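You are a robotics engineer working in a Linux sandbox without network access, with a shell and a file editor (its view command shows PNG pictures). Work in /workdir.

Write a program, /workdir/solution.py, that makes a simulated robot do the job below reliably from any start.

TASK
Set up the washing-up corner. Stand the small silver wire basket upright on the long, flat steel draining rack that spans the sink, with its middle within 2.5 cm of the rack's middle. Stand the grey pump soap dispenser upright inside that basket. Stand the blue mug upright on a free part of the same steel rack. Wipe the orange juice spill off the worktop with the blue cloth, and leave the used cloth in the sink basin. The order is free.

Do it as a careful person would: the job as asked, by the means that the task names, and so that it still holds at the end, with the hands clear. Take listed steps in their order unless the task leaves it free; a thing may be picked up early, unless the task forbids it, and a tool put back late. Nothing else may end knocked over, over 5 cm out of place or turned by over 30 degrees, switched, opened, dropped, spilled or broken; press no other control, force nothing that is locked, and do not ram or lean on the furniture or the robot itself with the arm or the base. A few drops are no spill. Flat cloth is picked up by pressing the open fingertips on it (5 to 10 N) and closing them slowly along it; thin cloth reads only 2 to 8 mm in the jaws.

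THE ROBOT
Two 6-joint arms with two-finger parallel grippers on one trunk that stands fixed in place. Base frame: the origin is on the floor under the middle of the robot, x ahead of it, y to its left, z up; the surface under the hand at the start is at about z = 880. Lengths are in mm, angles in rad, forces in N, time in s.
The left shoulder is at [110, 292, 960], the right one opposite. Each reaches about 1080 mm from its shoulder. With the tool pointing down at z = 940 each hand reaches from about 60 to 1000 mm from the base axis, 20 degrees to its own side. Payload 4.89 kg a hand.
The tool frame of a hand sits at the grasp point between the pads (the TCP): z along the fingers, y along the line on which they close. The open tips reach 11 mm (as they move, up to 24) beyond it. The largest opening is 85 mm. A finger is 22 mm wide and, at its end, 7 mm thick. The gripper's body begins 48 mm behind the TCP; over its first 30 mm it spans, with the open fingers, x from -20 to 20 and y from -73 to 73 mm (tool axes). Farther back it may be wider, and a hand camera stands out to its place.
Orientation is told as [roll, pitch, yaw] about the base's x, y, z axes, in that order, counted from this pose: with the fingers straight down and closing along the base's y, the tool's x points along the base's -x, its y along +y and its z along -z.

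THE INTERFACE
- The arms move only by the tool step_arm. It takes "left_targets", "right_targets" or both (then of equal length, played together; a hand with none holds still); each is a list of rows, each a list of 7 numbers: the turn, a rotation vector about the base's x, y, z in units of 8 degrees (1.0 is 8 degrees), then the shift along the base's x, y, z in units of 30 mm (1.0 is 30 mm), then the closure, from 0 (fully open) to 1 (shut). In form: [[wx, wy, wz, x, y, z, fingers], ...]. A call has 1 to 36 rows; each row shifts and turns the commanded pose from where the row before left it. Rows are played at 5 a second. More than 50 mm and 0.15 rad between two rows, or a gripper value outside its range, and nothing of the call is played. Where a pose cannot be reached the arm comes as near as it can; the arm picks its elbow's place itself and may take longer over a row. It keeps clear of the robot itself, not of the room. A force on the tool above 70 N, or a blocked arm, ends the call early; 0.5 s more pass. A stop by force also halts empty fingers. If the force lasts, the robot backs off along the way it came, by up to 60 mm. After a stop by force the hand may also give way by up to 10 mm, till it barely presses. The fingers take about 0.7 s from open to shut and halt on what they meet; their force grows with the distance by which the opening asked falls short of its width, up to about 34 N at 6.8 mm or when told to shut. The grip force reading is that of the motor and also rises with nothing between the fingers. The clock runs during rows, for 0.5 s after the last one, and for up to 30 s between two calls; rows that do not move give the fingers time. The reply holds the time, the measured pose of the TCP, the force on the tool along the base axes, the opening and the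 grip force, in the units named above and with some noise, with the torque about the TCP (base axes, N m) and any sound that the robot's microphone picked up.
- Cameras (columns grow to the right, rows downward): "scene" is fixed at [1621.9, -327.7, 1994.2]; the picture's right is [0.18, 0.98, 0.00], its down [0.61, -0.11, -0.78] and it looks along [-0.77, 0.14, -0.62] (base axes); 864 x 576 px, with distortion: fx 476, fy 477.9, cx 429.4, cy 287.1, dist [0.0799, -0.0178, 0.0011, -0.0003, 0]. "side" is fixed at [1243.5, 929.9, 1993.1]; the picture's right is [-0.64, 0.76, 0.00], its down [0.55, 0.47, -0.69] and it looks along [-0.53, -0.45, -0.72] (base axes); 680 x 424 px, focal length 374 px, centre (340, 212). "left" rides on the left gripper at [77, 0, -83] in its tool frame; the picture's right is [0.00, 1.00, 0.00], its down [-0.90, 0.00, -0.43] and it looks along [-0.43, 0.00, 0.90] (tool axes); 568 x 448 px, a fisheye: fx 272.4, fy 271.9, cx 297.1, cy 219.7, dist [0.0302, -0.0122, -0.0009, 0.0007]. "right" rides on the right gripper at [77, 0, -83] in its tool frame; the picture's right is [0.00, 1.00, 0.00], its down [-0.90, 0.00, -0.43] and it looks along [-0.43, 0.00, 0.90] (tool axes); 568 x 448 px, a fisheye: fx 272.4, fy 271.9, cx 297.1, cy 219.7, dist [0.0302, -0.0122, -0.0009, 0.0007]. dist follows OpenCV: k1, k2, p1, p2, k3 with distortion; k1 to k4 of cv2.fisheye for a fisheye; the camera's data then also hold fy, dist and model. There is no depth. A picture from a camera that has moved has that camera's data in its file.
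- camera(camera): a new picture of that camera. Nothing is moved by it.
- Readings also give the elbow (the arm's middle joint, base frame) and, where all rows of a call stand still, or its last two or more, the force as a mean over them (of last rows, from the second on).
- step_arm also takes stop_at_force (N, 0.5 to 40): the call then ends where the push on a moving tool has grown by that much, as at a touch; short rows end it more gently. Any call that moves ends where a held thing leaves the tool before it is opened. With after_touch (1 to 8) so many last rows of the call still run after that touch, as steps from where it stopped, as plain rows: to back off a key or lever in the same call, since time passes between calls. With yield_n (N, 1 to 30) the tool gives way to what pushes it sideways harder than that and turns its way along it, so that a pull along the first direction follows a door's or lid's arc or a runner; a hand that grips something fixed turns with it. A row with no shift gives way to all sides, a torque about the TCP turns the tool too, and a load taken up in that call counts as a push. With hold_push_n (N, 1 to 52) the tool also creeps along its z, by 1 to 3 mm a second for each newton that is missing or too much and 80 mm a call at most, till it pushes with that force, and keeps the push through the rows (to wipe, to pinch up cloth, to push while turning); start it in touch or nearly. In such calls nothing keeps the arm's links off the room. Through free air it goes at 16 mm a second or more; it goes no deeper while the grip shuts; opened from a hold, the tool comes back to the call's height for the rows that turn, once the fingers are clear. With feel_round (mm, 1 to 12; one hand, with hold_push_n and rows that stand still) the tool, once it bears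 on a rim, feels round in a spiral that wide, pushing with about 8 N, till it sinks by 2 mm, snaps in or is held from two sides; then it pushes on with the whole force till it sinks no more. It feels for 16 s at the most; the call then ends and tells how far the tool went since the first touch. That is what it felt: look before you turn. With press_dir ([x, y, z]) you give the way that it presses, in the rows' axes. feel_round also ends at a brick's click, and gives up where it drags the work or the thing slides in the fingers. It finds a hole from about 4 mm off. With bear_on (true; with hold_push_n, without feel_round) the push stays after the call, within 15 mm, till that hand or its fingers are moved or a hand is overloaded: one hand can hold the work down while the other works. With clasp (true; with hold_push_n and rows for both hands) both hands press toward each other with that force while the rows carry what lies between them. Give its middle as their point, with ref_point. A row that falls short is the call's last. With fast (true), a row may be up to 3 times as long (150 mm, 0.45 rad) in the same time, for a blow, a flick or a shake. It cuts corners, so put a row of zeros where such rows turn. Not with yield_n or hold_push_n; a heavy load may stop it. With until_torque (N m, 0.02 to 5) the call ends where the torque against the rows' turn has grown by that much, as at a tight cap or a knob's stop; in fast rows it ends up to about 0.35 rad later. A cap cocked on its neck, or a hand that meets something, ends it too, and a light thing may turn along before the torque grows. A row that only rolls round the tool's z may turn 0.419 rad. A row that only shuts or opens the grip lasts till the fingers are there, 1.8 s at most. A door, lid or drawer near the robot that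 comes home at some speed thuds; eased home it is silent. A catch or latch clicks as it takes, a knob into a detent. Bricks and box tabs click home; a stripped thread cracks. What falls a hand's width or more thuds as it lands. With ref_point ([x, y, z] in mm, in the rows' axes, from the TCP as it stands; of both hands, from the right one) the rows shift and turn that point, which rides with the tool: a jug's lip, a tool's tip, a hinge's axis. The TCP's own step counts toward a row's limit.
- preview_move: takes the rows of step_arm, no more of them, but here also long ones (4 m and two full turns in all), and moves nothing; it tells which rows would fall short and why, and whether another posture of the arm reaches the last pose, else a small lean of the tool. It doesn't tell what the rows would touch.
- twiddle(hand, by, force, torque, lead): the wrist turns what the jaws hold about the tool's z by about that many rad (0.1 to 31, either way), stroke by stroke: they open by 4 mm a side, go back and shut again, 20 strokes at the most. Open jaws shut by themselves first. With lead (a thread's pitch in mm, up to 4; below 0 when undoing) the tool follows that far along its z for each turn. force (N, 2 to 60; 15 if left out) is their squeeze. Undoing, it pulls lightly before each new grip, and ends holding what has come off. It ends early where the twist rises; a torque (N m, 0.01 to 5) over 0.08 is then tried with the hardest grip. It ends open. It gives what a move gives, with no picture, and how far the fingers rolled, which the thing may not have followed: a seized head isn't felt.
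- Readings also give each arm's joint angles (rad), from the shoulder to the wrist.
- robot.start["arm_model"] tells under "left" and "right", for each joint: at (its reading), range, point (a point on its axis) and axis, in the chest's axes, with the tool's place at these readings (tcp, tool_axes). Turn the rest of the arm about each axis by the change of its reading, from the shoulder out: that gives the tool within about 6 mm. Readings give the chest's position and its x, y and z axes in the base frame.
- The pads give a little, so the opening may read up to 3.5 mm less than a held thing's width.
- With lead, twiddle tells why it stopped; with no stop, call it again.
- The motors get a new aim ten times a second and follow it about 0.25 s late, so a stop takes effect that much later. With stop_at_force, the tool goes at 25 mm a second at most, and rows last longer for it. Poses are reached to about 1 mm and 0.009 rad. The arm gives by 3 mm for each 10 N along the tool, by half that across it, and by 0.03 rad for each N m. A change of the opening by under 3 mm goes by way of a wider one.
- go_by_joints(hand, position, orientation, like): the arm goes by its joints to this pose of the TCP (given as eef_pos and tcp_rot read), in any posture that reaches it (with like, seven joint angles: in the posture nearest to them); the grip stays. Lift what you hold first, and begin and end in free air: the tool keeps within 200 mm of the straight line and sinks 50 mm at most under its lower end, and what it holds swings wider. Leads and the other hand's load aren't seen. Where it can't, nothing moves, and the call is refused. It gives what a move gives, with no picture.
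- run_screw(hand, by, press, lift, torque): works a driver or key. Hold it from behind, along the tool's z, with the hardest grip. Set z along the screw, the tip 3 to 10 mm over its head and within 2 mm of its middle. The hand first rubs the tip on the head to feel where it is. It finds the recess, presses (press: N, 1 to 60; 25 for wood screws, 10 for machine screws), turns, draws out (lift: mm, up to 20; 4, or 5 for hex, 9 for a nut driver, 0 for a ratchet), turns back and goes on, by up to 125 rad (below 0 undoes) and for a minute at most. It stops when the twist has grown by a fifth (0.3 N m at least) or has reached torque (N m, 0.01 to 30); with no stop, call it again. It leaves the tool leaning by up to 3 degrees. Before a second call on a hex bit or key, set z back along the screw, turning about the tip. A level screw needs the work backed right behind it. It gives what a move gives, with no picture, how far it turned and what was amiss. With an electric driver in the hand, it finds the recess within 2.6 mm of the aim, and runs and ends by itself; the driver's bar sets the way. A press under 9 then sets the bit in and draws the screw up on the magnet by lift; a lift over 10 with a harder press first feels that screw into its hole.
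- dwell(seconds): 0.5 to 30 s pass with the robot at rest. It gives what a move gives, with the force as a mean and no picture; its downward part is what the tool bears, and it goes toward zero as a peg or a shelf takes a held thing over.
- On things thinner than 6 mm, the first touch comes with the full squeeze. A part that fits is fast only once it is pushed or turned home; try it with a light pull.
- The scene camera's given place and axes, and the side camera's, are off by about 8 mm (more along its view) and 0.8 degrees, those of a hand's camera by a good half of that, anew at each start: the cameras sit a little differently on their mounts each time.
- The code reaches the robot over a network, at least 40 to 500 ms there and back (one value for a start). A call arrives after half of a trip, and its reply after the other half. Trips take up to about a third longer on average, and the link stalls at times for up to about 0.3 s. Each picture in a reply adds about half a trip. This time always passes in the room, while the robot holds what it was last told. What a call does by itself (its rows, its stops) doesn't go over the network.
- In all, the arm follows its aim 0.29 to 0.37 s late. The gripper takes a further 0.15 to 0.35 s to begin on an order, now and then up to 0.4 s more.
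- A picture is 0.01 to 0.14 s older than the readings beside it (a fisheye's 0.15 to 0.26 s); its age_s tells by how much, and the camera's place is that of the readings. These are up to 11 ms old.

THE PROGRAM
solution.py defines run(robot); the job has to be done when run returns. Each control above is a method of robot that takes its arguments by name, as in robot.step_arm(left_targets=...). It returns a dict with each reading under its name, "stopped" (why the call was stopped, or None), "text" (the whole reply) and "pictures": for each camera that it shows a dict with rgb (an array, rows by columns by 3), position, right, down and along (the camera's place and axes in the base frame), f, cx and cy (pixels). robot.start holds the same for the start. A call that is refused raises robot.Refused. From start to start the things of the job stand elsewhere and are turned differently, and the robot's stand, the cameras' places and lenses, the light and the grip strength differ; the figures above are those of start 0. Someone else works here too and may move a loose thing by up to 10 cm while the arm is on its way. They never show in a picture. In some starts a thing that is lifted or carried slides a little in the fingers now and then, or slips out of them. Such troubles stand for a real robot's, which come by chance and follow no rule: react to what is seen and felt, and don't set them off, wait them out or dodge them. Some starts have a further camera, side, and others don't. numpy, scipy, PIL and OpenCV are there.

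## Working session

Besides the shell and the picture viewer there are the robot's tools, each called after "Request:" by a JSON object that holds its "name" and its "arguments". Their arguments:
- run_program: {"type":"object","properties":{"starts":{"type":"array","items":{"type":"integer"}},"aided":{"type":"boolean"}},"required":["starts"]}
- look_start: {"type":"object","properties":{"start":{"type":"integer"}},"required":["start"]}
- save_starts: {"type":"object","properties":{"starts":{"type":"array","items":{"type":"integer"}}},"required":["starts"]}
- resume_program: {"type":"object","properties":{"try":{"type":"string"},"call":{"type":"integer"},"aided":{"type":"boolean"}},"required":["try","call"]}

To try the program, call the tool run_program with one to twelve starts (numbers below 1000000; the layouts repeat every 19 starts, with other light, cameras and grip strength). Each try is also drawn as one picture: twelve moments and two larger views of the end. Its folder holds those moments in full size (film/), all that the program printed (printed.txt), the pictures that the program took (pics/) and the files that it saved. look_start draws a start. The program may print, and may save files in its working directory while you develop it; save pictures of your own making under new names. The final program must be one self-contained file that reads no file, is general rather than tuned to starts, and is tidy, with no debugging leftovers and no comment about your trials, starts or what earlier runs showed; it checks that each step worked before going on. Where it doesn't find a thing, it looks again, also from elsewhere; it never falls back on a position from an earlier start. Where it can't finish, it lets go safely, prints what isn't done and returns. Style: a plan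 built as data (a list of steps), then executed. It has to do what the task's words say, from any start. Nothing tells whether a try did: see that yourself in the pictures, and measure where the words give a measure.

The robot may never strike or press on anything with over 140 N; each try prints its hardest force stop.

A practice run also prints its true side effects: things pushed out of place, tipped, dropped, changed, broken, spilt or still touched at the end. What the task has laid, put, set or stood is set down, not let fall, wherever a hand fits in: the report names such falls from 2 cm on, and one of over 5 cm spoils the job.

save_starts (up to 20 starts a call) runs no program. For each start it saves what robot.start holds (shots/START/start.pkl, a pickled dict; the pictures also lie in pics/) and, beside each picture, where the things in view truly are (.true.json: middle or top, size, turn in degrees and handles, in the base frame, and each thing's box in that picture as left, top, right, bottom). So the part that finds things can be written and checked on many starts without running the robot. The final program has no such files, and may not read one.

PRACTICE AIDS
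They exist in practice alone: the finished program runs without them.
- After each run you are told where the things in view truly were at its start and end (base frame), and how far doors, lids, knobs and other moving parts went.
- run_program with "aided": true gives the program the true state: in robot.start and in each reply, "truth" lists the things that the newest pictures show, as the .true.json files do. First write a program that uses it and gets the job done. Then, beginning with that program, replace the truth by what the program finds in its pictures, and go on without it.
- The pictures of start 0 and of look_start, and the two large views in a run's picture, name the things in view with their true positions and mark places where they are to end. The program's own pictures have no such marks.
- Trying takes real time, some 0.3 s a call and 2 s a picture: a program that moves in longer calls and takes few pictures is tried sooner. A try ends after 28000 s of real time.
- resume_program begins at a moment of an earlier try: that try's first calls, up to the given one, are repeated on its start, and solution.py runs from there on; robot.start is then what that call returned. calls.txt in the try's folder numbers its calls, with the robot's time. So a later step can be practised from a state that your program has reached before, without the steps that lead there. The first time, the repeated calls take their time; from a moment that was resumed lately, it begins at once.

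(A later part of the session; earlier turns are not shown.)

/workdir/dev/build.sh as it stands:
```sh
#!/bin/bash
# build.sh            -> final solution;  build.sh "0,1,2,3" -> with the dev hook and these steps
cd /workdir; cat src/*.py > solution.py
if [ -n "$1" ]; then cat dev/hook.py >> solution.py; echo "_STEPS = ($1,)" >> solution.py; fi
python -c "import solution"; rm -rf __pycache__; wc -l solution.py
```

View /workdir/v/b5.png

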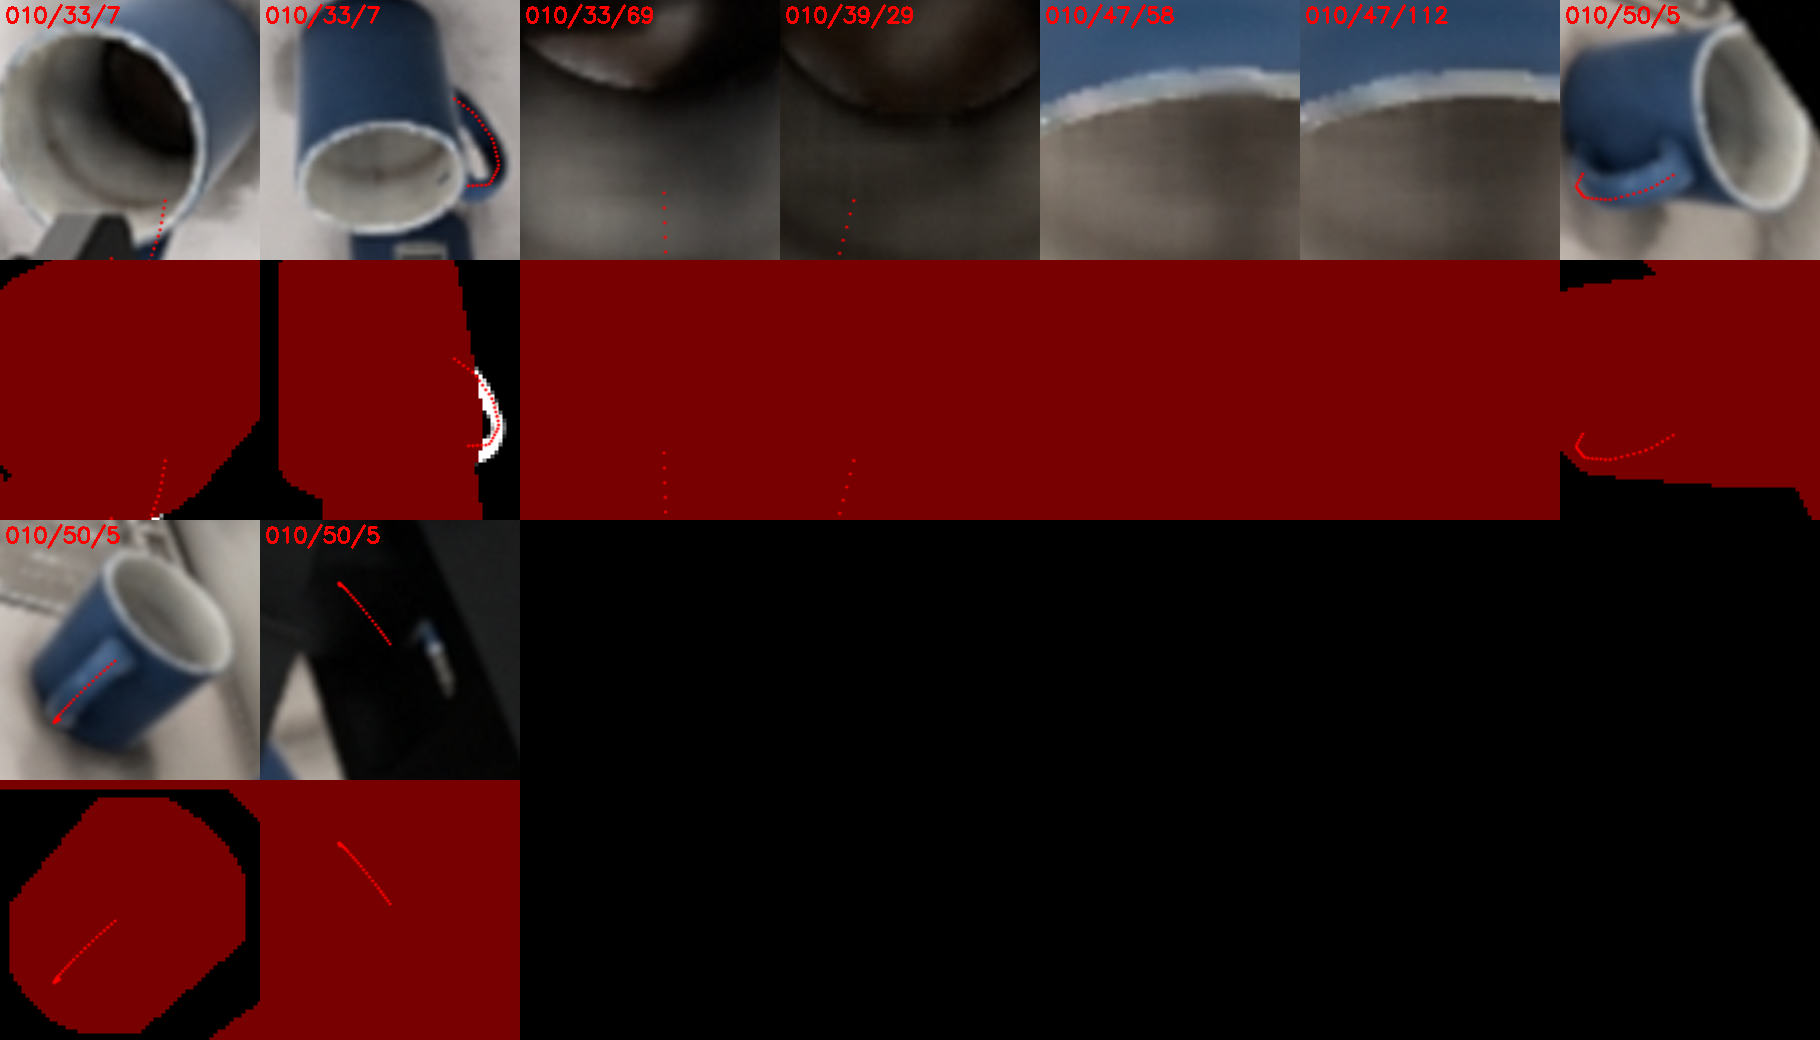

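```bash
cd /workdir; dev/build.sh; grep -c "truth" solution.py
```

```text
1259 solution.py
0
```

Request:
{"name": "run_program", "arguments": {"starts": [100,101,102,103,104,105,106,107,108,109,110,111]}}

```text
start 100: the program ran to its end; ended at 407 s after 215 calls; force stops 0; side effects: none; picture: runs/011_start100/film.png
truly, at the start (base frame, mm): wire sponge basket top [359.0, 76.0, 884.0], turned -90.0 degrees; wire draining rack top [687.0, 495.0, 849.0], turned -90.0 degrees; soap dispenser middle [370.0, -30.0, 959.0], turned -90.0 degrees; mug middle [720.0, 326.0, 927.0], turned -2.0 degrees; dish cloth middle [449.0, -234.0, 896.0], its own corners [[412.0, -189.0, 881.0], [379.0, -265.0, 881.0], [521.0, -283.0, 881.0], [525.0, -113.0, 892.0]], 29% lying open; sink top [590.0, 830.0, 683.0], turned -90.0 degrees; soap pump middle [366.0, -30.0, 1073.0], slid to -0.0 (shut 0.0, open 12.0); pump collar middle [370.0, -30.0, 973.0], turned -90.0 degrees; steel flask middle [867.0, 580.0, 1021.0], turned -89.0 degrees; sponge middle [510.0, 300.0, 896.0]; outer shelf hook middle [837.0, 658.0, 1036.0], slid to 0.0 (shut 0.0, open -15.0); inner shelf hook middle [837.0, 698.0, 1036.0], slid to 0.0 (shut 0.0, open -40.0); yellow spout cover middle [878.0, 199.0, 1097.0], turned to -0.0 degrees (shut 0.0, open 176.0); scouring pad middle [645.0, 195.0, 885.0], turned -86.0 degrees; flask lid with yellow cover middle [880.0, 200.0, 1072.0], turned 110.0 degrees; bottle holder middle [929.0, 543.0, 981.0], slid to 0.1 (shut 0.0, open 350.0)
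truly, at the end (base frame, mm): wire sponge basket top [722.0, 497.0, 854.0], turned 0.0 degrees; wire draining rack top [687.0, 495.0, 849.0], turned -90.0 degrees; soap dispenser middle [704.0, 497.0, 934.0], turned 0.0 degrees; mug middle [535.0, 485.0, 897.0], turned -37.0 degrees; dish cloth middle [573.0, 778.0, 704.0], its own corners [[535.0, 823.0, 685.0], [526.0, 763.0, 686.0], [604.0, 730.0, 683.0], [604.0, 786.0, 683.0]], 15% lying open; sink top [590.0, 830.0, 683.0], turned -90.0 degrees; soap pump middle [704.0, 493.0, 1048.0], slid to -0.0 (shut 0.0, open 12.0); pump collar middle [704.0, 497.0, 948.0], turned 0.0 degrees; outer shelf hook middle [837.0, 658.0, 1036.0], slid to 0.0 (shut 0.0, open -15.0); steel flask middle [867.0, 580.0, 1021.0], turned -89.0 degrees; inner shelf hook middle [837.0, 698.0, 1036.0], slid to 0.0 (shut 0.0, open -40.0); green spout cover middle [830.0, 796.0, 1057.0], turned to 175.9 degrees (shut 0.0, open 176.0); spout seal middle [878.0, 693.0, 1027.0], turned -90.0 degrees; sealing ring middle [885.0, 691.0, 1024.0], turned -90.0 degrees; tap spout middle [774.0, 884.0, 1063.0], turned to 0.0 degrees (shut 0.0, open -50.0); flask lid with green cover middle [889.0, 795.0, 1044.0], turned -91.0 degrees
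truly, parts that move: soap pump slides from 0 (shut) to 12 (open) mm: -0 at the start, -0 to -0 on the way, -0 at the end; outer shelf hook slides from 0 (shut) to -15 (open) mm: 0 at the start, 0 to 0 on the way, 0 at the end; inner shelf hook slides from 0 (shut) to -40 (open) mm: 0 at the start, 0 to 0 on the way, 0 at the end; yellow spout cover turns from 0 (shut) to 176 (open) degrees: -0 at the start, -0 to -0 on the way, -0 at the end; bottle holder slides from 0 (shut) to 350 (open) mm: 0.1 at the start, 0.1 to 0.1 on the way, 0.1 at the end; spray bottle trigger turns from 0 (shut) to 20 (open) degrees: -0 at the start, -0 to -0 on the way, -0 at the end; yellow cover release button slides from 0 (shut) to 3 (open) mm: -0 at the start, -0 to -0 on the way, -0 at the end; green spout cover turns from 0 (shut) to 176 (open) degrees: 175.9 at the start, 175.9 to 175.9 on the way, 175.9 at the end

start 101: the program ran to its end; ended at 477 s after 239 calls; force stops 0; side effects: none; picture: runs/011_start101/film.png
truly, at the start (base frame, mm): wire sponge basket top [325.0, 126.0, 884.0], turned -90.0 degrees; wire draining rack top [687.0, 545.0, 849.0], turned -90.0 degrees; soap dispenser middle [370.0, 20.0, 959.0], turned -90.0 degrees; mug middle [770.0, 302.0, 927.0], turned -90.0 degrees; dish cloth middle [449.0, -184.0, 896.0], its own corners [[412.0, -139.0, 881.0], [379.0, -215.0, 881.0], [521.0, -233.0, 881.0], [525.0, -63.0, 892.0]], 29% lying open; sink top [590.0, 880.0, 683.0], turned -90.0 degrees; soap pump middle [366.0, 20.0, 1073.0], slid to -0.0 (shut 0.0, open 12.0); pump collar middle [370.0, 20.0, 973.0], turned -90.0 degrees; sponge middle [510.0, 350.0, 896.0]; dish brush middle [557.0, -180.0, 900.0],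 turned -91.0 degrees; bottle brush middle [553.0, 150.0, 912.0], turned -90.0 degrees; scouring pad middle [645.0, 245.0, 885.0], turned -86.0 degrees; steel flask middle [867.0, 630.0, 1021.0], turned -89.0 degrees; side plate middle [690.0, 60.0, 890.0], turned -90.0 degrees; outer shelf hook middle [837.0, 708.0, 1036.0], slid to 0.0 (shut 0.0, open -15.0)
truly, at the end (base frame, mm): wire sponge basket top [724.0, 546.0, 854.0], turned 0.0 degrees; wire draining rack top [687.0, 545.0, 849.0], turned -90.0 degrees; soap dispenser middle [708.0, 546.0, 934.0], turned 0.0 degrees; mug middle [535.0, 554.0, 897.0], turned 35.0 degrees; dish cloth middle [573.0, 835.0, 701.0], its own corners [[517.0, 898.0, 685.0], [525.0, 832.0, 685.0], [601.0, 787.0, 683.0], [612.0, 832.0, 683.0]], 17% lying open; sink top [590.0, 880.0, 683.0], turned -90.0 degrees; soap pump middle [708.0, 542.0, 1048.0], slid to -0.0 (shut 0.0, open 12.0); pump collar middle [708.0, 546.0, 948.0], turned 0.0 degrees; outer shelf hook middle [837.0, 708.0, 1036.0], slid to 0.0 (shut 0.0, open -15.0); steel flask middle [867.0, 630.0, 1021.0], turned -89.0 degrees; inner shelf hook middle [837.0, 748.0, 1036.0], slid to 0.0 (shut 0.0, open -40.0); green spout cover middle [830.0, 846.0, 1057.0], turned to 175.9 degrees (shut 0.0, open 176.0); spout seal middle [878.0, 743.0, 1027.0], turned -90.0 degrees; sealing ring middle [885.0, 741.0, 1024.0], turned -90.0 degrees; tap spout middle [774.0, 934.0, 1063.0], turned to 0.0 degrees (shut 0.0, open -50.0); flask lid with green cover middle [889.0, 845.0, 1044.0], turned -91.0 degrees
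truly, parts that move: soap pump slides from 0 (shut) to 12 (open) mm: -0 at the start, -0 to -0 on the way, -0 at the end; outer shelf hook slides from 0 (shut) to -15 (open) mm: 0 at the start, 0 to 0 on the way, 0 at the end; yellow cover release button slides from 0 (shut) to 3 (open) mm: -0 at the start, -0 to -0 on the way, -0 at the end; yellow spout cover turns from 0 (shut) to 176 (open) degrees: -0 at the start, -0 to -0 on the way, -0 at the end; bottle holder slides from 0 (shut) to 350 (open) mm: 0.1 at the start, 0.1 to 0.1 on the way, 0.1 at the end; inner shelf hook slides from 0 (shut) to -40 (open) mm: 0 at the start, 0 to 0 on the way, 0 at the end; spray bottle trigger turns from 0 (shut) to 20 (open) degrees: -0 at the start, -0 to -0 on the way, -0 at the end; green spout cover turns from 0 (shut) to 176 (open) degrees: 175.9 at the start, 175.9 to 175.9 on the way, 175.9 at the end
stand the mug on a free part of the rack: the mug is no longer where it was

start 102: the program ran to its end; ended at 396 s after 216 calls; force stops 0; side effects: none; picture: runs/011_start102/film.png
truly, at the start (base frame, mm): wire sponge basket top [458.0, 125.0, 884.0], turned -90.0 degrees; wire draining rack top [687.0, 545.0, 849.0], turned -90.0 degrees; soap dispenser middle [370.0, 20.0, 959.0], turned -90.0 degrees; mug middle [770.0, 302.0, 927.0], turned -90.0 degrees; dish cloth middle [449.0, -184.0, 896.0], its own corners [[412.0, -139.0, 881.0], [379.0, -215.0, 881.0], [521.0, -233.0, 881.0], [525.0, -63.0, 892.0]], 29% lying open; sink top [590.0, 880.0, 683.0], turned -90.0 degrees; soap pump middle [366.0, 20.0, 1073.0], slid to -0.0 (shut 0.0, open 12.0); pump collar middle [370.0, 20.0, 973.0], turned -90.0 degrees; sponge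 middle [510.0, 350.0, 896.0]; scouring pad middle [645.0, 245.0, 885.0], turned -86.0 degrees; bottle brush middle [553.0, 150.0, 912.0], turned -90.0 degrees; dish brush middle [557.0, -180.0, 900.0], turned -91.0 degrees; yellow cover release button middle [844.0, 237.0, 1078.0], slid to -0.0 (shut 0.0, open 3.0); yellow spout cover middle [878.0, 249.0, 1097.0], turned to -0.0 degrees (shut 0.0, open 176.0); flask lid with yellow cover middle [880.0, 250.0, 1072.0], turned 110.0 degrees; steel flask middle [867.0, 630.0, 1021.0], turned -89.0 degrees
truly, at the end (base frame, mm): wire sponge basket top [721.0, 546.0, 854.0], turned -1.0 degrees; wire draining rack top [687.0, 545.0, 849.0], turned -90.0 degrees; soap dispenser middle [702.0, 545.0, 934.0], turned -1.0 degrees; mug middle [534.0, 535.0, 897.0], turned -40.0 degrees; dish cloth middle [576.0, 831.0, 704.0], its own corners [[522.0, 879.0, 685.0], [527.0, 828.0, 685.0], [610.0, 795.0, 683.0], [619.0, 831.0, 683.0]], 16% lying open; sink top [590.0, 880.0, 683.0], turned -90.0 degrees; soap pump middle [702.0, 541.0, 1048.0], slid to -0.0 (shut 0.0, open 12.0); pump collar middle [702.0, 545.0, 948.0], turned -1.0 degrees; outer shelf hook middle [837.0, 708.0, 1036.0], slid to 0.0 (shut 0.0, open -15.0); steel flask middle [867.0, 630.0, 1021.0], turned -89.0 degrees; inner shelf hook middle [837.0, 748.0, 1036.0], slid to 0.0 (shut 0.0, open -40.0); green spout cover middle [830.0, 846.0, 1057.0], turned to 175.9 degrees (shut 0.0, open 176.0); spout seal middle [878.0, 743.0, 1027.0], turned -90.0 degrees; sealing ring middle [885.0, 741.0, 1024.0], turned -90.0 degrees; tap spout middle [774.0, 934.0, 1063.0], turned to 0.0 degrees (shut 0.0, open -50.0); flask lid with green cover middle [889.0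, 845.0, 1044.0], turned -91.0 degrees
truly, parts that move: soap pump slides from 0 (shut) to 12 (open) mm: -0 at the start, -0 to -0 on the way, -0 at the end; yellow cover release button slides from 0 (shut) to 3 (open) mm: -0 at the start, -0 to -0 on the way, -0 at the end; yellow spout cover turns from 0 (shut) to 176 (open) degrees: -0 at the start, -0 to -0 on the way, -0 at the end; outer shelf hook slides from 0 (shut) to -15 (open) mm: 0 at the start, 0 to 0 on the way, 0 at the end; bottle holder slides from 0 (shut) to 350 (open) mm: 0.1 at the start, 0.1 to 0.1 on the way, 0.1 at the end; inner shelf hook slides from 0 (shut) to -40 (open) mm: 0 at the start, 0 to 0 on the way, 0 at the end; spray bottle trigger turns from 0 (shut) to 20 (open) degrees: -0 at the start, -0 to -0 on the way, -0 at the end; green spout cover turns from 0 (shut) to 176 (open) degrees: 175.9 at the start, 175.9 to 175.9 on the way, 175.9 at the end

start 103: the program ran to its end; ended at 455 s after 212 calls; force stops 0; side effects: none; picture: runs/011_start103/film.png
truly, at the start (base frame, mm): wire sponge basket top [345.0, 121.0, 884.0], turned -90.0 degrees; wire draining rack top [687.0, 545.0, 849.0], turned -90.0 degrees; soap dispenser middle [370.0, 20.0, 959.0], turned -90.0 degrees; mug middle [841.0, 364.0, 927.0], turned -171.0 degrees; dish cloth middle [449.0, -184.0, 896.0], its own corners [[412.0, -139.0, 881.0], [379.0, -215.0, 881.0], [521.0, -233.0, 881.0], [525.0, -63.0, 892.0]], 29% lying open; sink top [590.0, 880.0, 683.0], turned -90.0 degrees; soap pump middle [366.0, 20.0, 1073.0], slid to -0.0 (shut 0.0, open 12.0); pump collar middle [370.0, 20.0, 973.0], turned -90.0 degrees; sponge middle [510.0, 350.0, 896.0]; bottle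 brush middle [553.0, 150.0, 912.0], turned -90.0 degrees; dish brush middle [557.0, -180.0, 900.0], turned -91.0 degrees; scouring pad middle [645.0, 245.0, 885.0], turned -86.0 degrees; side plate middle [690.0, 60.0, 890.0], turned -90.0 degrees
truly, at the end (base frame, mm): wire sponge basket top [721.0, 548.0, 854.0], turned 0.0 degrees; wire draining rack top [687.0, 545.0, 849.0], turned -90.0 degrees; soap dispenser middle [704.0, 549.0, 934.0], turned -1.0 degrees; mug middle [511.0, 532.0, 897.0], turned -126.0 degrees; dish cloth middle [575.0, 828.0, 703.0], its own corners [[507.0, 872.0, 685.0], [530.0, 819.0, 685.0], [620.0, 797.0, 686.0], [606.0, 834.0, 683.0]], 16% lying open; sink top [590.0, 880.0, 683.0], turned -90.0 degrees; soap pump middle [704.0, 545.0, 1048.0], slid to -0.0 (shut 0.0, open 12.0); pump collar middle [704.0, 549.0, 948.0], turned -1.0 degrees; outer shelf hook middle [837.0, 708.0, 1036.0], slid to 0.0 (shut 0.0, open -15.0); inner shelf hook middle [837.0, 748.0, 1036.0], slid to 0.0 (shut 0.0, open -40.0); steel flask middle [867.0, 630.0, 1021.0], turned -89.0 degrees; green spout cover middle [830.0, 846.0, 1057.0], turned to 175.9 degrees (shut 0.0, open 176.0); spout seal middle [878.0, 743.0, 1027.0], turned -90.0 degrees; sealing ring middle [885.0, 741.0, 1024.0], turned -90.0 degrees; tap spout middle [774.0, 934.0, 1063.0], turned to 0.0 degrees (shut 0.0, open -50.0); flask lid with green cover middle [889.0, 845.0, 1044.0], turned -91.0 degrees
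truly, parts that move: soap pump slides from 0 (shut) to 12 (open) mm: -0 at the start, -0 to -0 on the way, -0 at the end; yellow cover release button slides from 0 (shut) to 3 (open) mm: -0 at the start, -0 to -0 on the way, -0 at the end; yellow spout cover turns from 0 (shut) to 176 (open) degrees: -0 at the start, -0 to -0 on the way, -0 at the end; outer shelf hook slides from 0 (shut) to -15 (open) mm: 0 at the start, 0 to 0 on the way, 0 at the end; inner shelf hook slides from 0 (shut) to -40 (open) mm: 0 at the start, 0 to 0 on the way, 0 at the end; bottle holder slides from 0 (shut) to 350 (open) mm: 0.1 at the start, 0.1 to 0.1 on the way, 0.1 at the end; spray bottle trigger turns from 0 (shut) to 20 (open) degrees: -0 at the start, -0 to -0 on the way, -0 at the end; green spout cover turns from 0 (shut) to 176 (open) degrees: 175.9 at the start, 175.9 to 175.9 on the way, 175.9 at the end

start 104: the program ran to its end; ended at 628 s after 346 calls; force stops 0; side effects: none; picture: runs/011_start104/film.png
truly, at the start (base frame, mm): wire sponge basket top [320.0, 108.0, 884.0], turned -90.0 degrees; wire draining rack top [687.0, 545.0, 849.0], turned -90.0 degrees; soap dispenser middle [370.0, 20.0, 959.0], turned -90.0 degrees; mug middle [770.0, 302.0, 927.0], turned -90.0 degrees; dish cloth middle [449.0, -184.0, 896.0], its own corners [[412.0, -139.0, 881.0], [379.0, -215.0, 881.0], [521.0, -233.0, 881.0], [525.0, -63.0, 892.0]], 29% lying open; sink top [590.0, 880.0, 683.0], turned -90.0 degrees; soap pump middle [366.0, 20.0, 1073.0], slid to -0.0 (shut 0.0, open 12.0); pump collar middle [370.0, 20.0, 973.0], turned -90.0 degrees; sponge middle [510.0, 350.0, 896.0]; bottle brush middle [553.0, 150.0, 912.0],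 turned -90.0 degrees; scouring pad middle [645.0, 245.0, 885.0], turned -86.0 degrees; dish brush middle [557.0, -180.0, 900.0], turned -91.0 degrees; yellow spout cover middle [878.0, 249.0, 1097.0], turned to -0.0 degrees (shut 0.0, open 176.0); side plate middle [690.0, 60.0, 890.0], turned -90.0 degrees
truly, at the end (base frame, mm): wire sponge basket top [720.0, 549.0, 854.0], turned 1.0 degrees; wire draining rack top [687.0, 545.0, 849.0], turned -90.0 degrees; soap dispenser middle [701.0, 548.0, 934.0], turned 0.0 degrees; mug middle [535.0, 535.0, 897.0], turned -42.0 degrees; dish cloth middle [575.0, 835.0, 703.0], its own corners [[516.0, 885.0, 685.0], [524.0, 824.0, 686.0], [624.0, 799.0, 683.0], [601.0, 841.0, 683.0]], 16% lying open; sink top [590.0, 880.0, 683.0], turned -90.0 degrees; soap pump middle [701.0, 544.0, 1048.0], slid to -0.0 (shut 0.0, open 12.0); pump collar middle [701.0, 548.0, 948.0], turned 0.0 degrees; outer shelf hook middle [837.0, 708.0, 1036.0], slid to 0.0 (shut 0.0, open -15.0); steel flask middle [867.0, 630.0, 1021.0], turned -89.0 degrees; inner shelf hook middle [837.0, 748.0, 1036.0], slid to 0.0 (shut 0.0, open -40.0); green spout cover middle [830.0, 846.0, 1057.0], turned to 175.9 degrees (shut 0.0, open 176.0); spout seal middle [878.0, 743.0, 1027.0], turned -90.0 degrees; sealing ring middle [885.0, 741.0, 1024.0], turned -90.0 degrees; tap spout middle [774.0, 934.0, 1063.0], turned to 0.0 degrees (shut 0.0, open -50.0); flask lid with green cover middle [889.0, 845.0, 1044.0], turned -91.0 degrees
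truly, parts that move: soap pump slides from 0 (shut) to 12 (open) mm: -0 at the start, -0 to -0 on the way, -0 at the end; yellow spout cover turns from 0 (shut) to 176 (open) degrees: -0 at the start, -0 to -0 on the way, -0 at the end; yellow cover release button slides from 0 (shut) to 3 (open) mm: -0 at the start, -0 to -0 on the way, -0 at the end; outer shelf hook slides from 0 (shut) to -15 (open) mm: 0 at the start, 0 to 0 on the way, 0 at the end; bottle holder slides from 0 (shut) to 350 (open) mm: 0.1 at the start, 0.1 to 0.1 on the way, 0.1 at the end; inner shelf hook slides from 0 (shut) to -40 (open) mm: 0 at the start, 0 to 0 on the way, 0 at the end; spray bottle trigger turns from 0 (shut) to 20 (open) degrees: -0 at the start, -0 to -0 on the way, -0 at the end; green spout cover turns from 0 (shut) to 176 (open) degrees: 175.9 at the start, 175.9 to 175.9 on the way, 175.9 at the end
stand the mug on a free part of the rack: the mug is not properly between the fingers
stand the mug on a free part of the rack: stopped in row 2 (left hand): the held thing left the tool; the commanded pose is now the measured one
wipe the spill off with the cloth: the cloth is no longer where it was

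start 105: the program ran to its end; ended at 484 s after 220 calls; force stops 0; side effects: none; picture: runs/011_start105/film.png
truly, at the start (base frame, mm): wire sponge basket top [460.0, 93.0, 884.0], turned -90.0 degrees; wire draining rack top [686.0, 545.0, 849.0], turned -90.0 degrees; soap dispenser middle [370.0, 20.0, 959.0], turned -90.0 degrees; mug middle [762.0, 268.0, 927.0], turned 100.0 degrees; dish cloth middle [449.0, -184.0, 896.0], its own corners [[412.0, -139.0, 881.0], [379.0, -215.0, 881.0], [521.0, -233.0, 881.0], [525.0, -63.0, 892.0]], 29% lying open; sink top [590.0, 880.0, 683.0], turned -90.0 degrees; soap pump middle [366.0, 20.0, 1073.0], slid to -0.0 (shut 0.0, open 12.0); pump collar middle [370.0, 20.0, 973.0], turned -90.0 degrees; sponge middle [510.0, 350.0, 896.0]; bottle brush middle [553.0, 150.0, 912.0], turned -90.0 degrees; dish brush middle [557.0, -180.0, 900.0], turned -91.0 degrees; side plate middle [690.0, 60.0, 890.0], turned -90.0 degrees; scouring pad middle [645.0, 245.0, 885.0], turned -86.0 degrees; steel flask middle [867.0, 630.0, 1021.0], turned -89.0 degrees; yellow cover release button middle [844.0, 237.0, 1078.0], slid to -0.0 (shut 0.0, open 3.0); tumbler middle [692.0, -300.0, 950.0], turned -90.0 degrees
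truly, at the end (base frame, mm): wire sponge basket top [721.0, 549.0, 854.0], turned 1.0 degrees; wire draining rack top [687.0, 545.0, 849.0], turned -90.0 degrees; soap dispenser middle [704.0, 549.0, 934.0], turned 1.0 degrees; mug middle [511.0, 559.0, 897.0], turned 130.0 degrees; dish cloth middle [571.0, 833.0, 702.0], its own corners [[514.0, 889.0, 685.0], [524.0, 831.0, 685.0], [610.0, 808.0, 683.0], [604.0, 836.0, 683.0]], 17% lying open; sink top [590.0, 880.0, 683.0], turned -90.0 degrees; soap pump middle [704.0, 545.0, 1048.0], slid to -0.0 (shut 0.0, open 12.0); pump collar middle [704.0, 549.0, 948.0], turned 1.0 degrees; outer shelf hook middle [836.0, 708.0, 1036.0], slid to 0.0 (shut 0.0, open -15.0); steel flask middle [867.0, 630.0, 1021.0], turned -89.0 degrees; inner shelf hook middle [836.0, 748.0, 1036.0], slid to 0.0 (shut 0.0, open -40.0); green spout cover middle [830.0, 847.0, 1057.0], turned to 175.9 degrees (shut 0.0, open 176.0); spout seal middle [878.0, 743.0, 1027.0], turned -90.0 degrees; sealing ring middle [884.0, 741.0, 1024.0], turned -90.0 degrees; tap spout middle [773.0, 934.0, 1063.0], turned to 0.0 degrees (shut 0.0, open -50.0); flask lid with green cover middle [889.0, 846.0, 1044.0], turned -91.0 degrees
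truly, parts that move: soap pump slides from 0 (shut) to 12 (open) mm: -0 at the start, -0 to -0 on the way, -0 at the end; yellow cover release button slides from 0 (shut) to 3 (open) mm: -0 at the start, -0 to -0 on the way, -0 at the end; outer shelf hook slides from 0 (shut) to -15 (open) mm: 0 at the start, 0 to 0 on the way, 0 at the end; yellow spout cover turns from 0 (shut) to 176 (open) degrees: -0 at the start, -0 to -0 on the way, -0 at the end; inner shelf hook slides from 0 (shut) to -40 (open) mm: 0 at the start, 0 to 0 on the way, 0 at the end; bottle holder slides from 0 (shut) to 350 (open) mm: 0.1 at the start, 0.1 to 0.1 on the way, 0.1 at the end; spray bottle trigger turns from 0 (shut) to 20 (open) degrees: -0 at the start, -0 to -0 on the way, -0 at the end; green spout cover turns from 0 (shut) to 176 (open) degrees: 175.9 at the start, 175.9 to 175.9 on the way, 175.9 at the end

start 106: the program ran to its end; ended at 449 s after 220 calls; force stops 0; side effects: none; picture: runs/011_start106/film.png
truly, at the start (base frame, mm): wire sponge basket top [403.0, 133.0, 884.0], turned -90.0 degrees; wire draining rack top [687.0, 545.0, 849.0], turned -90.0 degrees; soap dispenser middle [370.0, 20.0, 959.0], turned -90.0 degrees; mug middle [826.0, 383.0, 927.0], turned 4.0 degrees; dish cloth middle [449.0, -184.0, 896.0], its own corners [[412.0, -139.0, 881.0], [379.0, -215.0, 881.0], [521.0, -233.0, 881.0], [525.0, -63.0, 892.0]], 29% lying open; sink top [590.0, 880.0, 683.0], turned -90.0 degrees; soap pump middle [366.0, 20.0, 1073.0], slid to -0.0 (shut 0.0, open 12.0); pump collar middle [370.0, 20.0, 973.0], turned -90.0 degrees; sponge middle [510.0, 350.0, 896.0]; dish brush middle [557.0, -180.0, 900.0], turned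 -91.0 degrees; scouring pad middle [645.0, 245.0, 885.0], turned -86.0 degrees; bottle brush middle [553.0, 150.0, 912.0], turned -90.0 degrees; side plate middle [690.0, 60.0, 890.0], turned -90.0 degrees; tumbler middle [692.0, -300.0, 950.0], turned -90.0 degrees; steel flask middle [867.0, 630.0, 1021.0], turned -89.0 degrees; yellow cover release button middle [844.0, 237.0, 1078.0], slid to -0.0 (shut 0.0, open 3.0)
truly, at the end (base frame, mm): wire sponge basket top [719.0, 549.0, 854.0], turned 1.0 degrees; wire draining rack top [687.0, 545.0, 849.0], turned -90.0 degrees; soap dispenser middle [702.0, 549.0, 934.0], turned 0.0 degrees; mug middle [533.0, 536.0, 897.0], turned -40.0 degrees; dish cloth middle [571.0, 829.0, 702.0], its own corners [[518.0, 887.0, 685.0], [523.0, 824.0, 685.0], [618.0, 797.0, 685.0], [620.0, 834.0, 684.0]], 17% lying open; sink top [590.0, 880.0, 683.0], turned -90.0 degrees; soap pump middle [702.0, 545.0, 1048.0], slid to -0.0 (shut 0.0, open 12.0); pump collar middle [702.0, 549.0, 948.0], turned 0.0 degrees; outer shelf hook middle [837.0, 708.0, 1036.0], slid to 0.0 (shut 0.0, open -15.0); steel flask middle [867.0, 630.0, 1021.0], turned -89.0 degrees; inner shelf hook middle [837.0, 748.0, 1036.0], slid to 0.0 (shut 0.0, open -40.0); green spout cover middle [830.0, 846.0, 1057.0], turned to 175.9 degrees (shut 0.0, open 176.0); spout seal middle [878.0, 743.0, 1027.0], turned -90.0 degrees; sealing ring middle [885.0, 741.0, 1024.0], turned -90.0 degrees; tap spout middle [774.0, 934.0, 1063.0], turned to 0.0 degrees (shut 0.0, open -50.0); flask lid with green cover middle [889.0, 845.0, 1044.0], turned -91.0 degrees
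truly, parts that move: soap pump slides from 0 (shut) to 12 (open) mm: -0 at the start, -0 to -0 on the way, -0 at the end; yellow cover release button slides from 0 (shut) to 3 (open) mm: -0 at the start, -0 to -0 on the way, -0 at the end; outer shelf hook slides from 0 (shut) to -15 (open) mm: 0 at the start, 0 to 0 on the way, 0 at the end; yellow spout cover turns from 0 (shut) to 176 (open) degrees: -0 at the start, -0 to -0 on the way, -0 at the end; bottle holder slides from 0 (shut) to 350 (open) mm: 0.1 at the start, 0.1 to 0.1 on the way, 0.1 at the end; inner shelf hook slides from 0 (shut) to -40 (open) mm: 0 at the start, 0 to 0 on the way, 0 at the end; spray bottle trigger turns from 0 (shut) to 20 (open) degrees: -0 at the start, -0 to -0 on the way, -0 at the end; green spout cover turns from 0 (shut) to 176 (open) degrees: 175.9 at the start, 175.9 to 175.9 on the way, 175.9 at the end

start 107: the program ran to its end; ended at 473 s after 256 calls; force stops 0; side effects: none; picture: runs/011_start107/film.png
truly, at the start (base frame, mm): wire sponge basket top [354.0, 123.0, 884.0], turned -90.0 degrees; wire draining rack top [687.0, 545.0, 849.0], turned -90.0 degrees; soap dispenser middle [370.0, 20.0, 959.0], turned -90.0 degrees; mug middle [836.0, 379.0, 927.0], turned -138.0 degrees; dish cloth middle [449.0, -184.0, 896.0], its own corners [[412.0, -139.0, 881.0], [379.0, -215.0, 881.0], [521.0, -233.0, 881.0], [525.0, -63.0, 892.0]], 29% lying open; sink top [590.0, 880.0, 683.0], turned -90.0 degrees; soap pump middle [366.0, 20.0, 1073.0], slid to -0.0 (shut 0.0, open 12.0); pump collar middle [370.0, 20.0, 973.0], turned -90.0 degrees; sponge middle [510.0, 350.0, 896.0]; bottle brush middle [553.0, 150.0, 912.0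], turned -90.0 degrees; side plate middle [690.0, 60.0, 890.0], turned -90.0 degrees; dish brush middle [557.0, -180.0, 900.0], turned -91.0 degrees; scouring pad middle [645.0, 245.0, 885.0], turned -86.0 degrees; steel flask middle [867.0, 630.0, 1021.0], turned -89.0 degrees; spray bottle trigger middle [879.0, 66.0, 1105.0], turned to -0.0 degrees (shut 0.0, open 20.0); outer shelf hook middle [837.0, 708.0, 1036.0], slid to 0.0 (shut 0.0, open -15.0)
truly, at the end (base frame, mm): wire sponge basket top [720.0, 550.0, 854.0], turned 0.0 degrees; wire draining rack top [687.0, 545.0, 849.0], turned -90.0 degrees; soap dispenser middle [704.0, 550.0, 934.0], turned 0.0 degrees; mug middle [502.0, 544.0, 897.0], turned 180.0 degrees; dish cloth middle [580.0, 835.0, 701.0], its own corners [[569.0, 876.0, 684.0], [530.0, 837.0, 685.0], [641.0, 781.0, 682.0], [633.0, 829.0, 685.0]], 19% lying open; sink top [590.0, 880.0, 683.0], turned -90.0 degrees; soap pump middle [704.0, 546.0, 1048.0], slid to -0.0 (shut 0.0, open 12.0); pump collar middle [704.0, 550.0, 948.0], turned 0.0 degrees; outer shelf hook middle [837.0, 708.0, 1036.0], slid to 0.0 (shut 0.0, open -15.0); steel flask middle [867.0, 630.0, 1021.0], turned -89.0 degrees; inner shelf hook middle [837.0, 748.0, 1036.0], slid to 0.0 (shut 0.0, open -40.0); green spout cover middle [830.0, 846.0, 1057.0], turned to 175.9 degrees (shut 0.0, open 176.0); spout seal middle [878.0, 743.0, 1027.0], turned -90.0 degrees; sealing ring middle [885.0, 741.0, 1024.0], turned -90.0 degrees; tap spout middle [774.0, 934.0, 1063.0], turned to 0.0 degrees (shut 0.0, open -50.0); flask lid with green cover middle [889.0, 845.0, 1044.0], turned -91.0 degrees
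truly, parts that move: soap pump slides from 0 (shut) to 12 (open) mm: -0 at the start, -0 to -0 on the way, -0 at the end; spray bottle trigger turns from 0 (shut) to 20 (open) degrees: -0 at the start, -0 to -0 on the way, -0 at the end; outer shelf hook slides from 0 (shut) to -15 (open) mm: 0 at the start, 0 to 0 on the way, 0 at the end; inner shelf hook slides from 0 (shut) to -40 (open) mm: 0 at the start, 0 to 0 on the way, 0 at the end; yellow cover release button slides from 0 (shut) to 3 (open) mm: -0 at the start, -0 to -0 on the way, -0 at the end; yellow spout cover turns from 0 (shut) to 176 (open) degrees: -0 at the start, -0 to -0 on the way, -0 at the end; bottle holder slides from 0 (shut) to 350 (open) mm: 0.1 at the start, 0.1 to 0.1 on the way, 0.1 at the end; green spout cover turns from 0 (shut) to 176 (open) degrees: 175.9 at the start, 175.9 to 175.9 on the way, 175.9 at the end
stand the mug on a free part of the rack: the mug has slipped in the fingers

start 108: the program ran to its end; ended at 388 s after 212 calls; force stops 0; side effects: none; picture: runs/011_start108/film.png
truly, at the start (base frame, mm): wire sponge basket top [459.0, 8.0, 884.0], turned -90.0 degrees; wire draining rack top [687.0, 545.0, 849.0], turned -90.0 degrees; soap dispenser middle [370.0, 20.0, 959.0], turned -90.0 degrees; mug middle [768.0, 369.0, 927.0], turned 84.0 degrees; dish cloth middle [449.0, -184.0, 896.0], its own corners [[412.0, -139.0, 881.0], [379.0, -215.0, 881.0], [521.0, -233.0, 881.0], [525.0, -63.0, 892.0]], 29% lying open; sink top [590.0, 880.0, 683.0], turned -90.0 degrees; soap pump middle [366.0, 20.0, 1073.0], slid to -0.0 (shut 0.0, open 12.0); pump collar middle [370.0, 20.0, 973.0], turned -90.0 degrees; sponge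 middle [510.0, 350.0, 896.0]; steel flask middle [867.0, 630.0, 1021.0], turned -89.0 degrees; outer shelf hook middle [837.0, 708.0, 1036.0], slid to 0.0 (shut 0.0, open -15.0); bottle brush middle [553.0, 150.0, 912.0], turned -90.0 degrees; dish brush middle [557.0, -180.0, 900.0], turned -91.0 degrees; scouring pad middle [645.0, 245.0, 885.0], turned -86.0 degrees; inner shelf hook middle [837.0, 748.0, 1036.0], slid to 0.0 (shut 0.0, open -40.0); spout seal middle [878.0, 743.0, 1027.0], turned -90.0 degrees
truly, at the end (base frame, mm): wire sponge basket top [722.0, 545.0, 854.0], turned 0.0 degrees; wire draining rack top [687.0, 545.0, 849.0], turned -90.0 degrees; soap dispenser middle [706.0, 545.0, 934.0], turned -1.0 degrees; mug middle [503.0, 545.0, 897.0], turned -177.0 degrees; dish cloth middle [576.0, 831.0, 702.0], its own corners [[523.0, 876.0, 685.0], [525.0, 825.0, 685.0], [598.0, 781.0, 685.0], [611.0, 836.0, 684.0]], 18% lying open; sink top [590.0, 880.0, 683.0], turned -90.0 degrees; soap pump middle [706.0, 540.0, 1048.0], slid to -0.0 (shut 0.0, open 12.0); pump collar middle [706.0, 545.0, 948.0], turned -1.0 degrees; outer shelf hook middle [837.0, 708.0, 1036.0], slid to 0.0 (shut 0.0, open -15.0); steel flask middle [867.0, 630.0, 1021.0], turned -89.0 degrees; inner shelf hook middle [837.0, 748.0, 1036.0], slid to 0.0 (shut 0.0, open -40.0); green spout cover middle [830.0, 846.0, 1057.0], turned to 175.9 degrees (shut 0.0, open 176.0); spout seal middle [878.0, 743.0, 1027.0], turned -90.0 degrees; sealing ring middle [885.0, 741.0, 1024.0], turned -90.0 degrees; tap spout middle [774.0, 934.0, 1063.0], turned to 0.0 degrees (shut 0.0, open -50.0); flask lid with green cover middle [889.0, 845.0, 1044.0], turned -91.0 degrees
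truly, parts that move: soap pump slides from 0 (shut) to 12 (open) mm: -0 at the start, -0 to -0 on the way, -0 at the end; outer shelf hook slides from 0 (shut) to -15 (open) mm: 0 at the start, 0 to 0 on the way, 0 at the end; inner shelf hook slides from 0 (shut) to -40 (open) mm: 0 at the start, 0 to 0 on the way, 0 at the end; bottle holder slides from 0 (shut) to 350 (open) mm: 0.1 at the start, 0.1 to 0.1 on the way, 0.1 at the end; yellow cover release button slides from 0 (shut) to 3 (open) mm: -0 at the start, -0 to -0 on the way, -0 at the end; yellow spout cover turns from 0 (shut) to 176 (open) degrees: -0 at the start, -0 to -0 on the way, -0 at the end; spray bottle trigger turns from 0 (shut) to 20 (open) degrees: -0 at the start, -0 to -0 on the way, -0 at the end; green spout cover turns from 0 (shut) to 176 (open) degrees: 175.9 at the start, 175.9 to 175.9 on the way, 175.9 at the end

start 109: the program ran to its end; ended at 399 s after 214 calls; force stops 0; side effects: none; picture: runs/011_start109/film.png
truly, at the start (base frame, mm): wire sponge basket top [410.0, 76.0, 884.0], turned -90.0 degrees; wire draining rack top [686.0, 495.0, 849.0], turned -90.0 degrees; soap dispenser middle [370.0, -30.0, 959.0], turned -90.0 degrees; mug middle [809.0, 342.0, 927.0], turned -8.0 degrees; dish cloth middle [449.0, -234.0, 896.0], its own corners [[412.0, -189.0, 881.0], [379.0, -265.0, 881.0], [521.0, -283.0, 881.0], [525.0, -113.0, 892.0]], 29% lying open; sink top [590.0, 830.0, 683.0], turned -90.0 degrees; soap pump middle [366.0, -30.0, 1073.0], slid to -0.0 (shut 0.0, open 12.0); pump collar middle [370.0, -30.0, 973.0], turned -90.0 degrees; sponge middle [510.0, 300.0, 896.0]; bottle brush middle [553.0, 100.0, 912.0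], turned -90.0 degrees; dish brush middle [557.0, -230.0, 900.0], turned -91.0 degrees; side plate middle [690.0, 10.0, 890.0], turned -90.0 degrees; steel flask middle [867.0, 580.0, 1021.0], turned -89.0 degrees; scouring pad middle [645.0, 195.0, 885.0], turned -86.0 degrees; outer shelf hook middle [836.0, 658.0, 1036.0], slid to 0.0 (shut 0.0, open -15.0); yellow cover release button middle [844.0, 187.0, 1078.0], slid to -0.0 (shut 0.0, open 3.0)
truly, at the end (base frame, mm): wire sponge basket top [720.0, 498.0, 854.0], turned 0.0 degrees; wire draining rack top [687.0, 495.0, 849.0], turned -90.0 degrees; soap dispenser middle [703.0, 498.0, 934.0], turned -1.0 degrees; mug middle [537.0, 486.0, 897.0], turned -38.0 degrees; dish cloth middle [567.0, 776.0, 702.0], its own corners [[500.0, 822.0, 685.0], [524.0, 769.0, 687.0], [615.0, 742.0, 687.0], [609.0, 782.0, 683.0]], 17% lying open; sink top [590.0, 830.0, 683.0], turned -90.0 degrees; soap pump middle [703.0, 494.0, 1048.0], slid to -0.0 (shut 0.0, open 12.0); pump collar middle [703.0, 498.0, 948.0], turned -1.0 degrees; outer shelf hook middle [836.0, 658.0, 1036.0], slid to 0.0 (shut 0.0, open -15.0); steel flask middle [867.0, 580.0, 1021.0], turned -89.0 degrees; inner shelf hook middle [836.0, 698.0, 1036.0], slid to 0.0 (shut 0.0, open -40.0); green spout cover middle [830.0, 797.0, 1057.0], turned to 175.9 degrees (shut 0.0, open 176.0); spout seal middle [878.0, 693.0, 1027.0], turned -90.0 degrees; sealing ring middle [884.0, 691.0, 1024.0], turned -90.0 degrees; tap spout middle [773.0, 884.0, 1063.0], turned to 0.0 degrees (shut 0.0, open -50.0); flask lid with green cover middle [889.0, 796.0, 1044.0], turned -91.0 degrees
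truly, parts that move: soap pump slides from 0 (shut) to 12 (open) mm: -0 at the start, -0 to -0 on the way, -0 at the end; outer shelf hook slides from 0 (shut) to -15 (open) mm: 0 at the start, 0 to 0 on the way, 0 at the end; yellow cover release button slides from 0 (shut) to 3 (open) mm: -0 at the start, -0 to -0 on the way, -0 at the end; inner shelf hook slides from 0 (shut) to -40 (open) mm: 0 at the start, 0 to 0 on the way, 0 at the end; yellow spout cover turns from 0 (shut) to 176 (open) degrees: -0 at the start, -0 to -0 on the way, -0 at the end; bottle holder slides from 0 (shut) to 350 (open) mm: 0.1 at the start, 0.1 to 0.1 on the way, 0.1 at the end; spray bottle trigger turns from 0 (shut) to 20 (open) degrees: -0 at the start, -0 to -0 on the way, -0 at the end; green spout cover turns from 0 (shut) to 176 (open) degrees: 175.9 at the start, 175.9 to 175.9 on the way, 175.9 at the end

start 110: the program ran to its end; ended at 394 s after 219 calls; force stops 0; side effects: none; picture: runs/011_start110/film.png
truly, at the start (base frame, mm): wire sponge basket top [334.0, 107.0, 884.0], turned -90.0 degrees; wire draining rack top [686.0, 545.0, 849.0], turned -90.0 degrees; soap dispenser middle [370.0, 20.0, 959.0], turned -90.0 degrees; mug middle [770.0, 302.0, 927.0], turned -90.0 degrees; dish cloth middle [449.0, -184.0, 896.0], its own corners [[412.0, -139.0, 881.0], [379.0, -215.0, 881.0], [521.0, -233.0, 881.0], [525.0, -63.0, 892.0]], 29% lying open; sink top [590.0, 880.0, 683.0], turned -90.0 degrees; soap pump middle [366.0, 20.0, 1073.0], slid to -0.0 (shut 0.0, open 12.0); pump collar middle [370.0, 20.0, 973.0], turned -90.0 degrees; bottle brush middle [553.0, 150.0, 912.0], turned -90.0 degrees; sponge middle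 [510.0, 350.0, 896.0]; side plate middle [690.0, 60.0, 890.0], turned -90.0 degrees; steel flask middle [867.0, 630.0, 1021.0], turned -89.0 degrees; dish brush middle [557.0, -180.0, 900.0], turned -91.0 degrees; scouring pad middle [645.0, 245.0, 885.0], turned -86.0 degrees; outer shelf hook middle [836.0, 708.0, 1036.0], slid to 0.0 (shut 0.0, open -15.0); inner shelf hook middle [836.0, 748.0, 1036.0], slid to 0.0 (shut 0.0, open -40.0)
truly, at the end (base frame, mm): wire sponge basket top [722.0, 548.0, 854.0], turned 0.0 degrees; wire draining rack top [687.0, 545.0, 849.0], turned -90.0 degrees; soap dispenser middle [706.0, 549.0, 934.0], turned 0.0 degrees; mug middle [533.0, 533.0, 897.0], turned -45.0 degrees; dish cloth middle [573.0, 845.0, 700.0], its own corners [[544.0, 901.0, 684.0], [520.0, 849.0, 685.0], [604.0, 808.0, 683.0], [608.0, 849.0, 684.0]], 18% lying open; sink top [590.0, 880.0, 683.0], turned -90.0 degrees; soap pump middle [706.0, 545.0, 1048.0], slid to -0.0 (shut 0.0, open 12.0); pump collar middle [706.0, 549.0, 948.0], turned 0.0 degrees; outer shelf hook middle [836.0, 708.0, 1036.0], slid to 0.0 (shut 0.0, open -15.0); inner shelf hook middle [836.0, 748.0, 1036.0], slid to 0.0 (shut 0.0, open -40.0); steel flask middle [867.0, 630.0, 1021.0], turned -89.0 degrees; green spout cover middle [830.0, 847.0, 1057.0], turned to 175.9 degrees (shut 0.0, open 176.0); spout seal middle [878.0, 743.0, 1027.0], turned -90.0 degrees; sealing ring middle [884.0, 741.0, 1024.0], turned -90.0 degrees; tap spout middle [773.0, 934.0, 1063.0], turned to 0.0 degrees (shut 0.0, open -50.0); flask lid with green cover middle [889.0, 846.0, 1044.0], turned -91.0 degrees
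truly, parts that move: soap pump slides from 0 (shut) to 12 (open) mm: -0 at the start, -0 to -0 on the way, -0 at the end; outer shelf hook slides from 0 (shut) to -15 (open) mm: 0 at the start, 0 to 0 on the way, 0 at the end; inner shelf hook slides from 0 (shut) to -40 (open) mm: 0 at the start, 0 to 0 on the way, 0 at the end; yellow spout cover turns from 0 (shut) to 176 (open) degrees: -0 at the start, -0 to -0 on the way, -0 at the end; bottle holder slides from 0 (shut) to 350 (open) mm: 0.1 at the start, 0.1 to 0.1 on the way, 0.1 at the end; yellow cover release button slides from 0 (shut) to 3 (open) mm: -0 at the start, -0 to -0 on the way, -0 at the end; spray bottle trigger turns from 0 (shut) to 20 (open) degrees: -0 at the start, -0 to -0 on the way, -0 at the end; green spout cover turns from 0 (shut) to 176 (open) degrees: 175.9 at the start, 175.9 to 175.9 on the way, 175.9 at the end

start 111: the program ran to its end; ended at 408 s after 228 calls; force stops 0; side effects: none; picture: runs/011_start111/film.png
truly, at the start (base frame, mm): wire sponge basket top [457.0, 43.0, 884.0], turned -90.0 degrees; wire draining rack top [687.0, 545.0, 849.0], turned -90.0 degrees; soap dispenser middle [370.0, 20.0, 959.0], turned -90.0 degrees; mug middle [883.0, 384.0, 927.0], turned -88.0 degrees; dish cloth middle [449.0, -184.0, 896.0], its own corners [[412.0, -139.0, 881.0], [379.0, -215.0, 881.0], [521.0, -233.0, 881.0], [525.0, -63.0, 892.0]], 29% lying open; sink top [590.0, 880.0, 683.0], turned -90.0 degrees; soap pump middle [366.0, 20.0, 1073.0], slid to -0.0 (shut 0.0, open 12.0); pump collar middle [370.0, 20.0, 973.0], turned -90.0 degrees; sponge middle [510.0, 350.0, 896.0]; dish brush middle [557.0, -180.0, 900.0], turned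 -91.0 degrees; yellow cover release button middle [844.0, 237.0, 1078.0], slid to -0.0 (shut 0.0, open 3.0); steel flask middle [867.0, 630.0, 1021.0], turned -89.0 degrees; yellow spout cover middle [878.0, 249.0, 1097.0], turned to -0.0 degrees (shut 0.0, open 176.0); bottle brush middle [553.0, 150.0, 912.0], turned -90.0 degrees; scouring pad middle [645.0, 245.0, 885.0], turned -86.0 degrees; flask lid with yellow cover middle [880.0, 250.0, 1072.0], turned 110.0 degrees
truly, at the end (base frame, mm): wire sponge basket top [720.0, 547.0, 854.0], turned 0.0 degrees; wire draining rack top [687.0, 545.0, 849.0], turned -90.0 degrees; soap dispenser middle [703.0, 547.0, 934.0], turned 0.0 degrees; mug middle [531.0, 532.0, 897.0], turned -53.0 degrees; dish cloth middle [575.0, 832.0, 702.0], its own corners [[520.0, 887.0, 685.0], [531.0, 831.0, 686.0], [606.0, 783.0, 683.0], [611.0, 834.0, 683.0]], 18% lying open; sink top [590.0, 880.0, 683.0], turned -90.0 degrees; soap pump middle [703.0, 543.0, 1048.0], slid to -0.0 (shut 0.0, open 12.0); pump collar middle [703.0, 547.0, 948.0], turned 0.0 degrees; outer shelf hook middle [837.0, 708.0, 1036.0], slid to 0.0 (shut 0.0, open -15.0); inner shelf hook middle [837.0, 748.0, 1036.0], slid to 0.0 (shut 0.0, open -40.0); steel flask middle [867.0, 630.0, 1021.0], turned -89.0 degrees; green spout cover middle [830.0, 846.0, 1057.0], turned to 175.9 degrees (shut 0.0, open 176.0); spout seal middle [878.0, 743.0, 1027.0], turned -90.0 degrees; sealing ring middle [885.0, 741.0, 1024.0], turned -90.0 degrees; tap spout middle [774.0, 934.0, 1063.0], turned to 0.0 degrees (shut 0.0, open -50.0); flask lid with green cover middle [889.0, 845.0, 1044.0], turned -91.0 degrees
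truly, parts that move: soap pump slides from 0 (shut) to 12 (open) mm: -0 at the start, -0 to -0 on the way, -0 at the end; yellow cover release button slides from 0 (shut) to 3 (open) mm: -0 at the start, -0 to -0 on the way, -0 at the end; yellow spout cover turns from 0 (shut) to 176 (open) degrees: -0 at the start, -0 to -0 on the way, -0 at the end; outer shelf hook slides from 0 (shut) to -15 (open) mm: 0 at the start, 0 to 0 on the way, 0 at the end; inner shelf hook slides from 0 (shut) to -40 (open) mm: 0 at the start, 0 to 0 on the way, 0 at the end; bottle holder slides from 0 (shut) to 350 (open) mm: 0.1 at the start, 0.1 to 0.1 on the way, 0.1 at the end; spray bottle trigger turns from 0 (shut) to 20 (open) degrees: -0 at the start, -0 to -0 on the way, -0 at the end; green spout cover turns from 0 (shut) to 176 (open) degrees: 175.9 at the start, 175.9 to 175.9 on the way, 175.9 at the end
```

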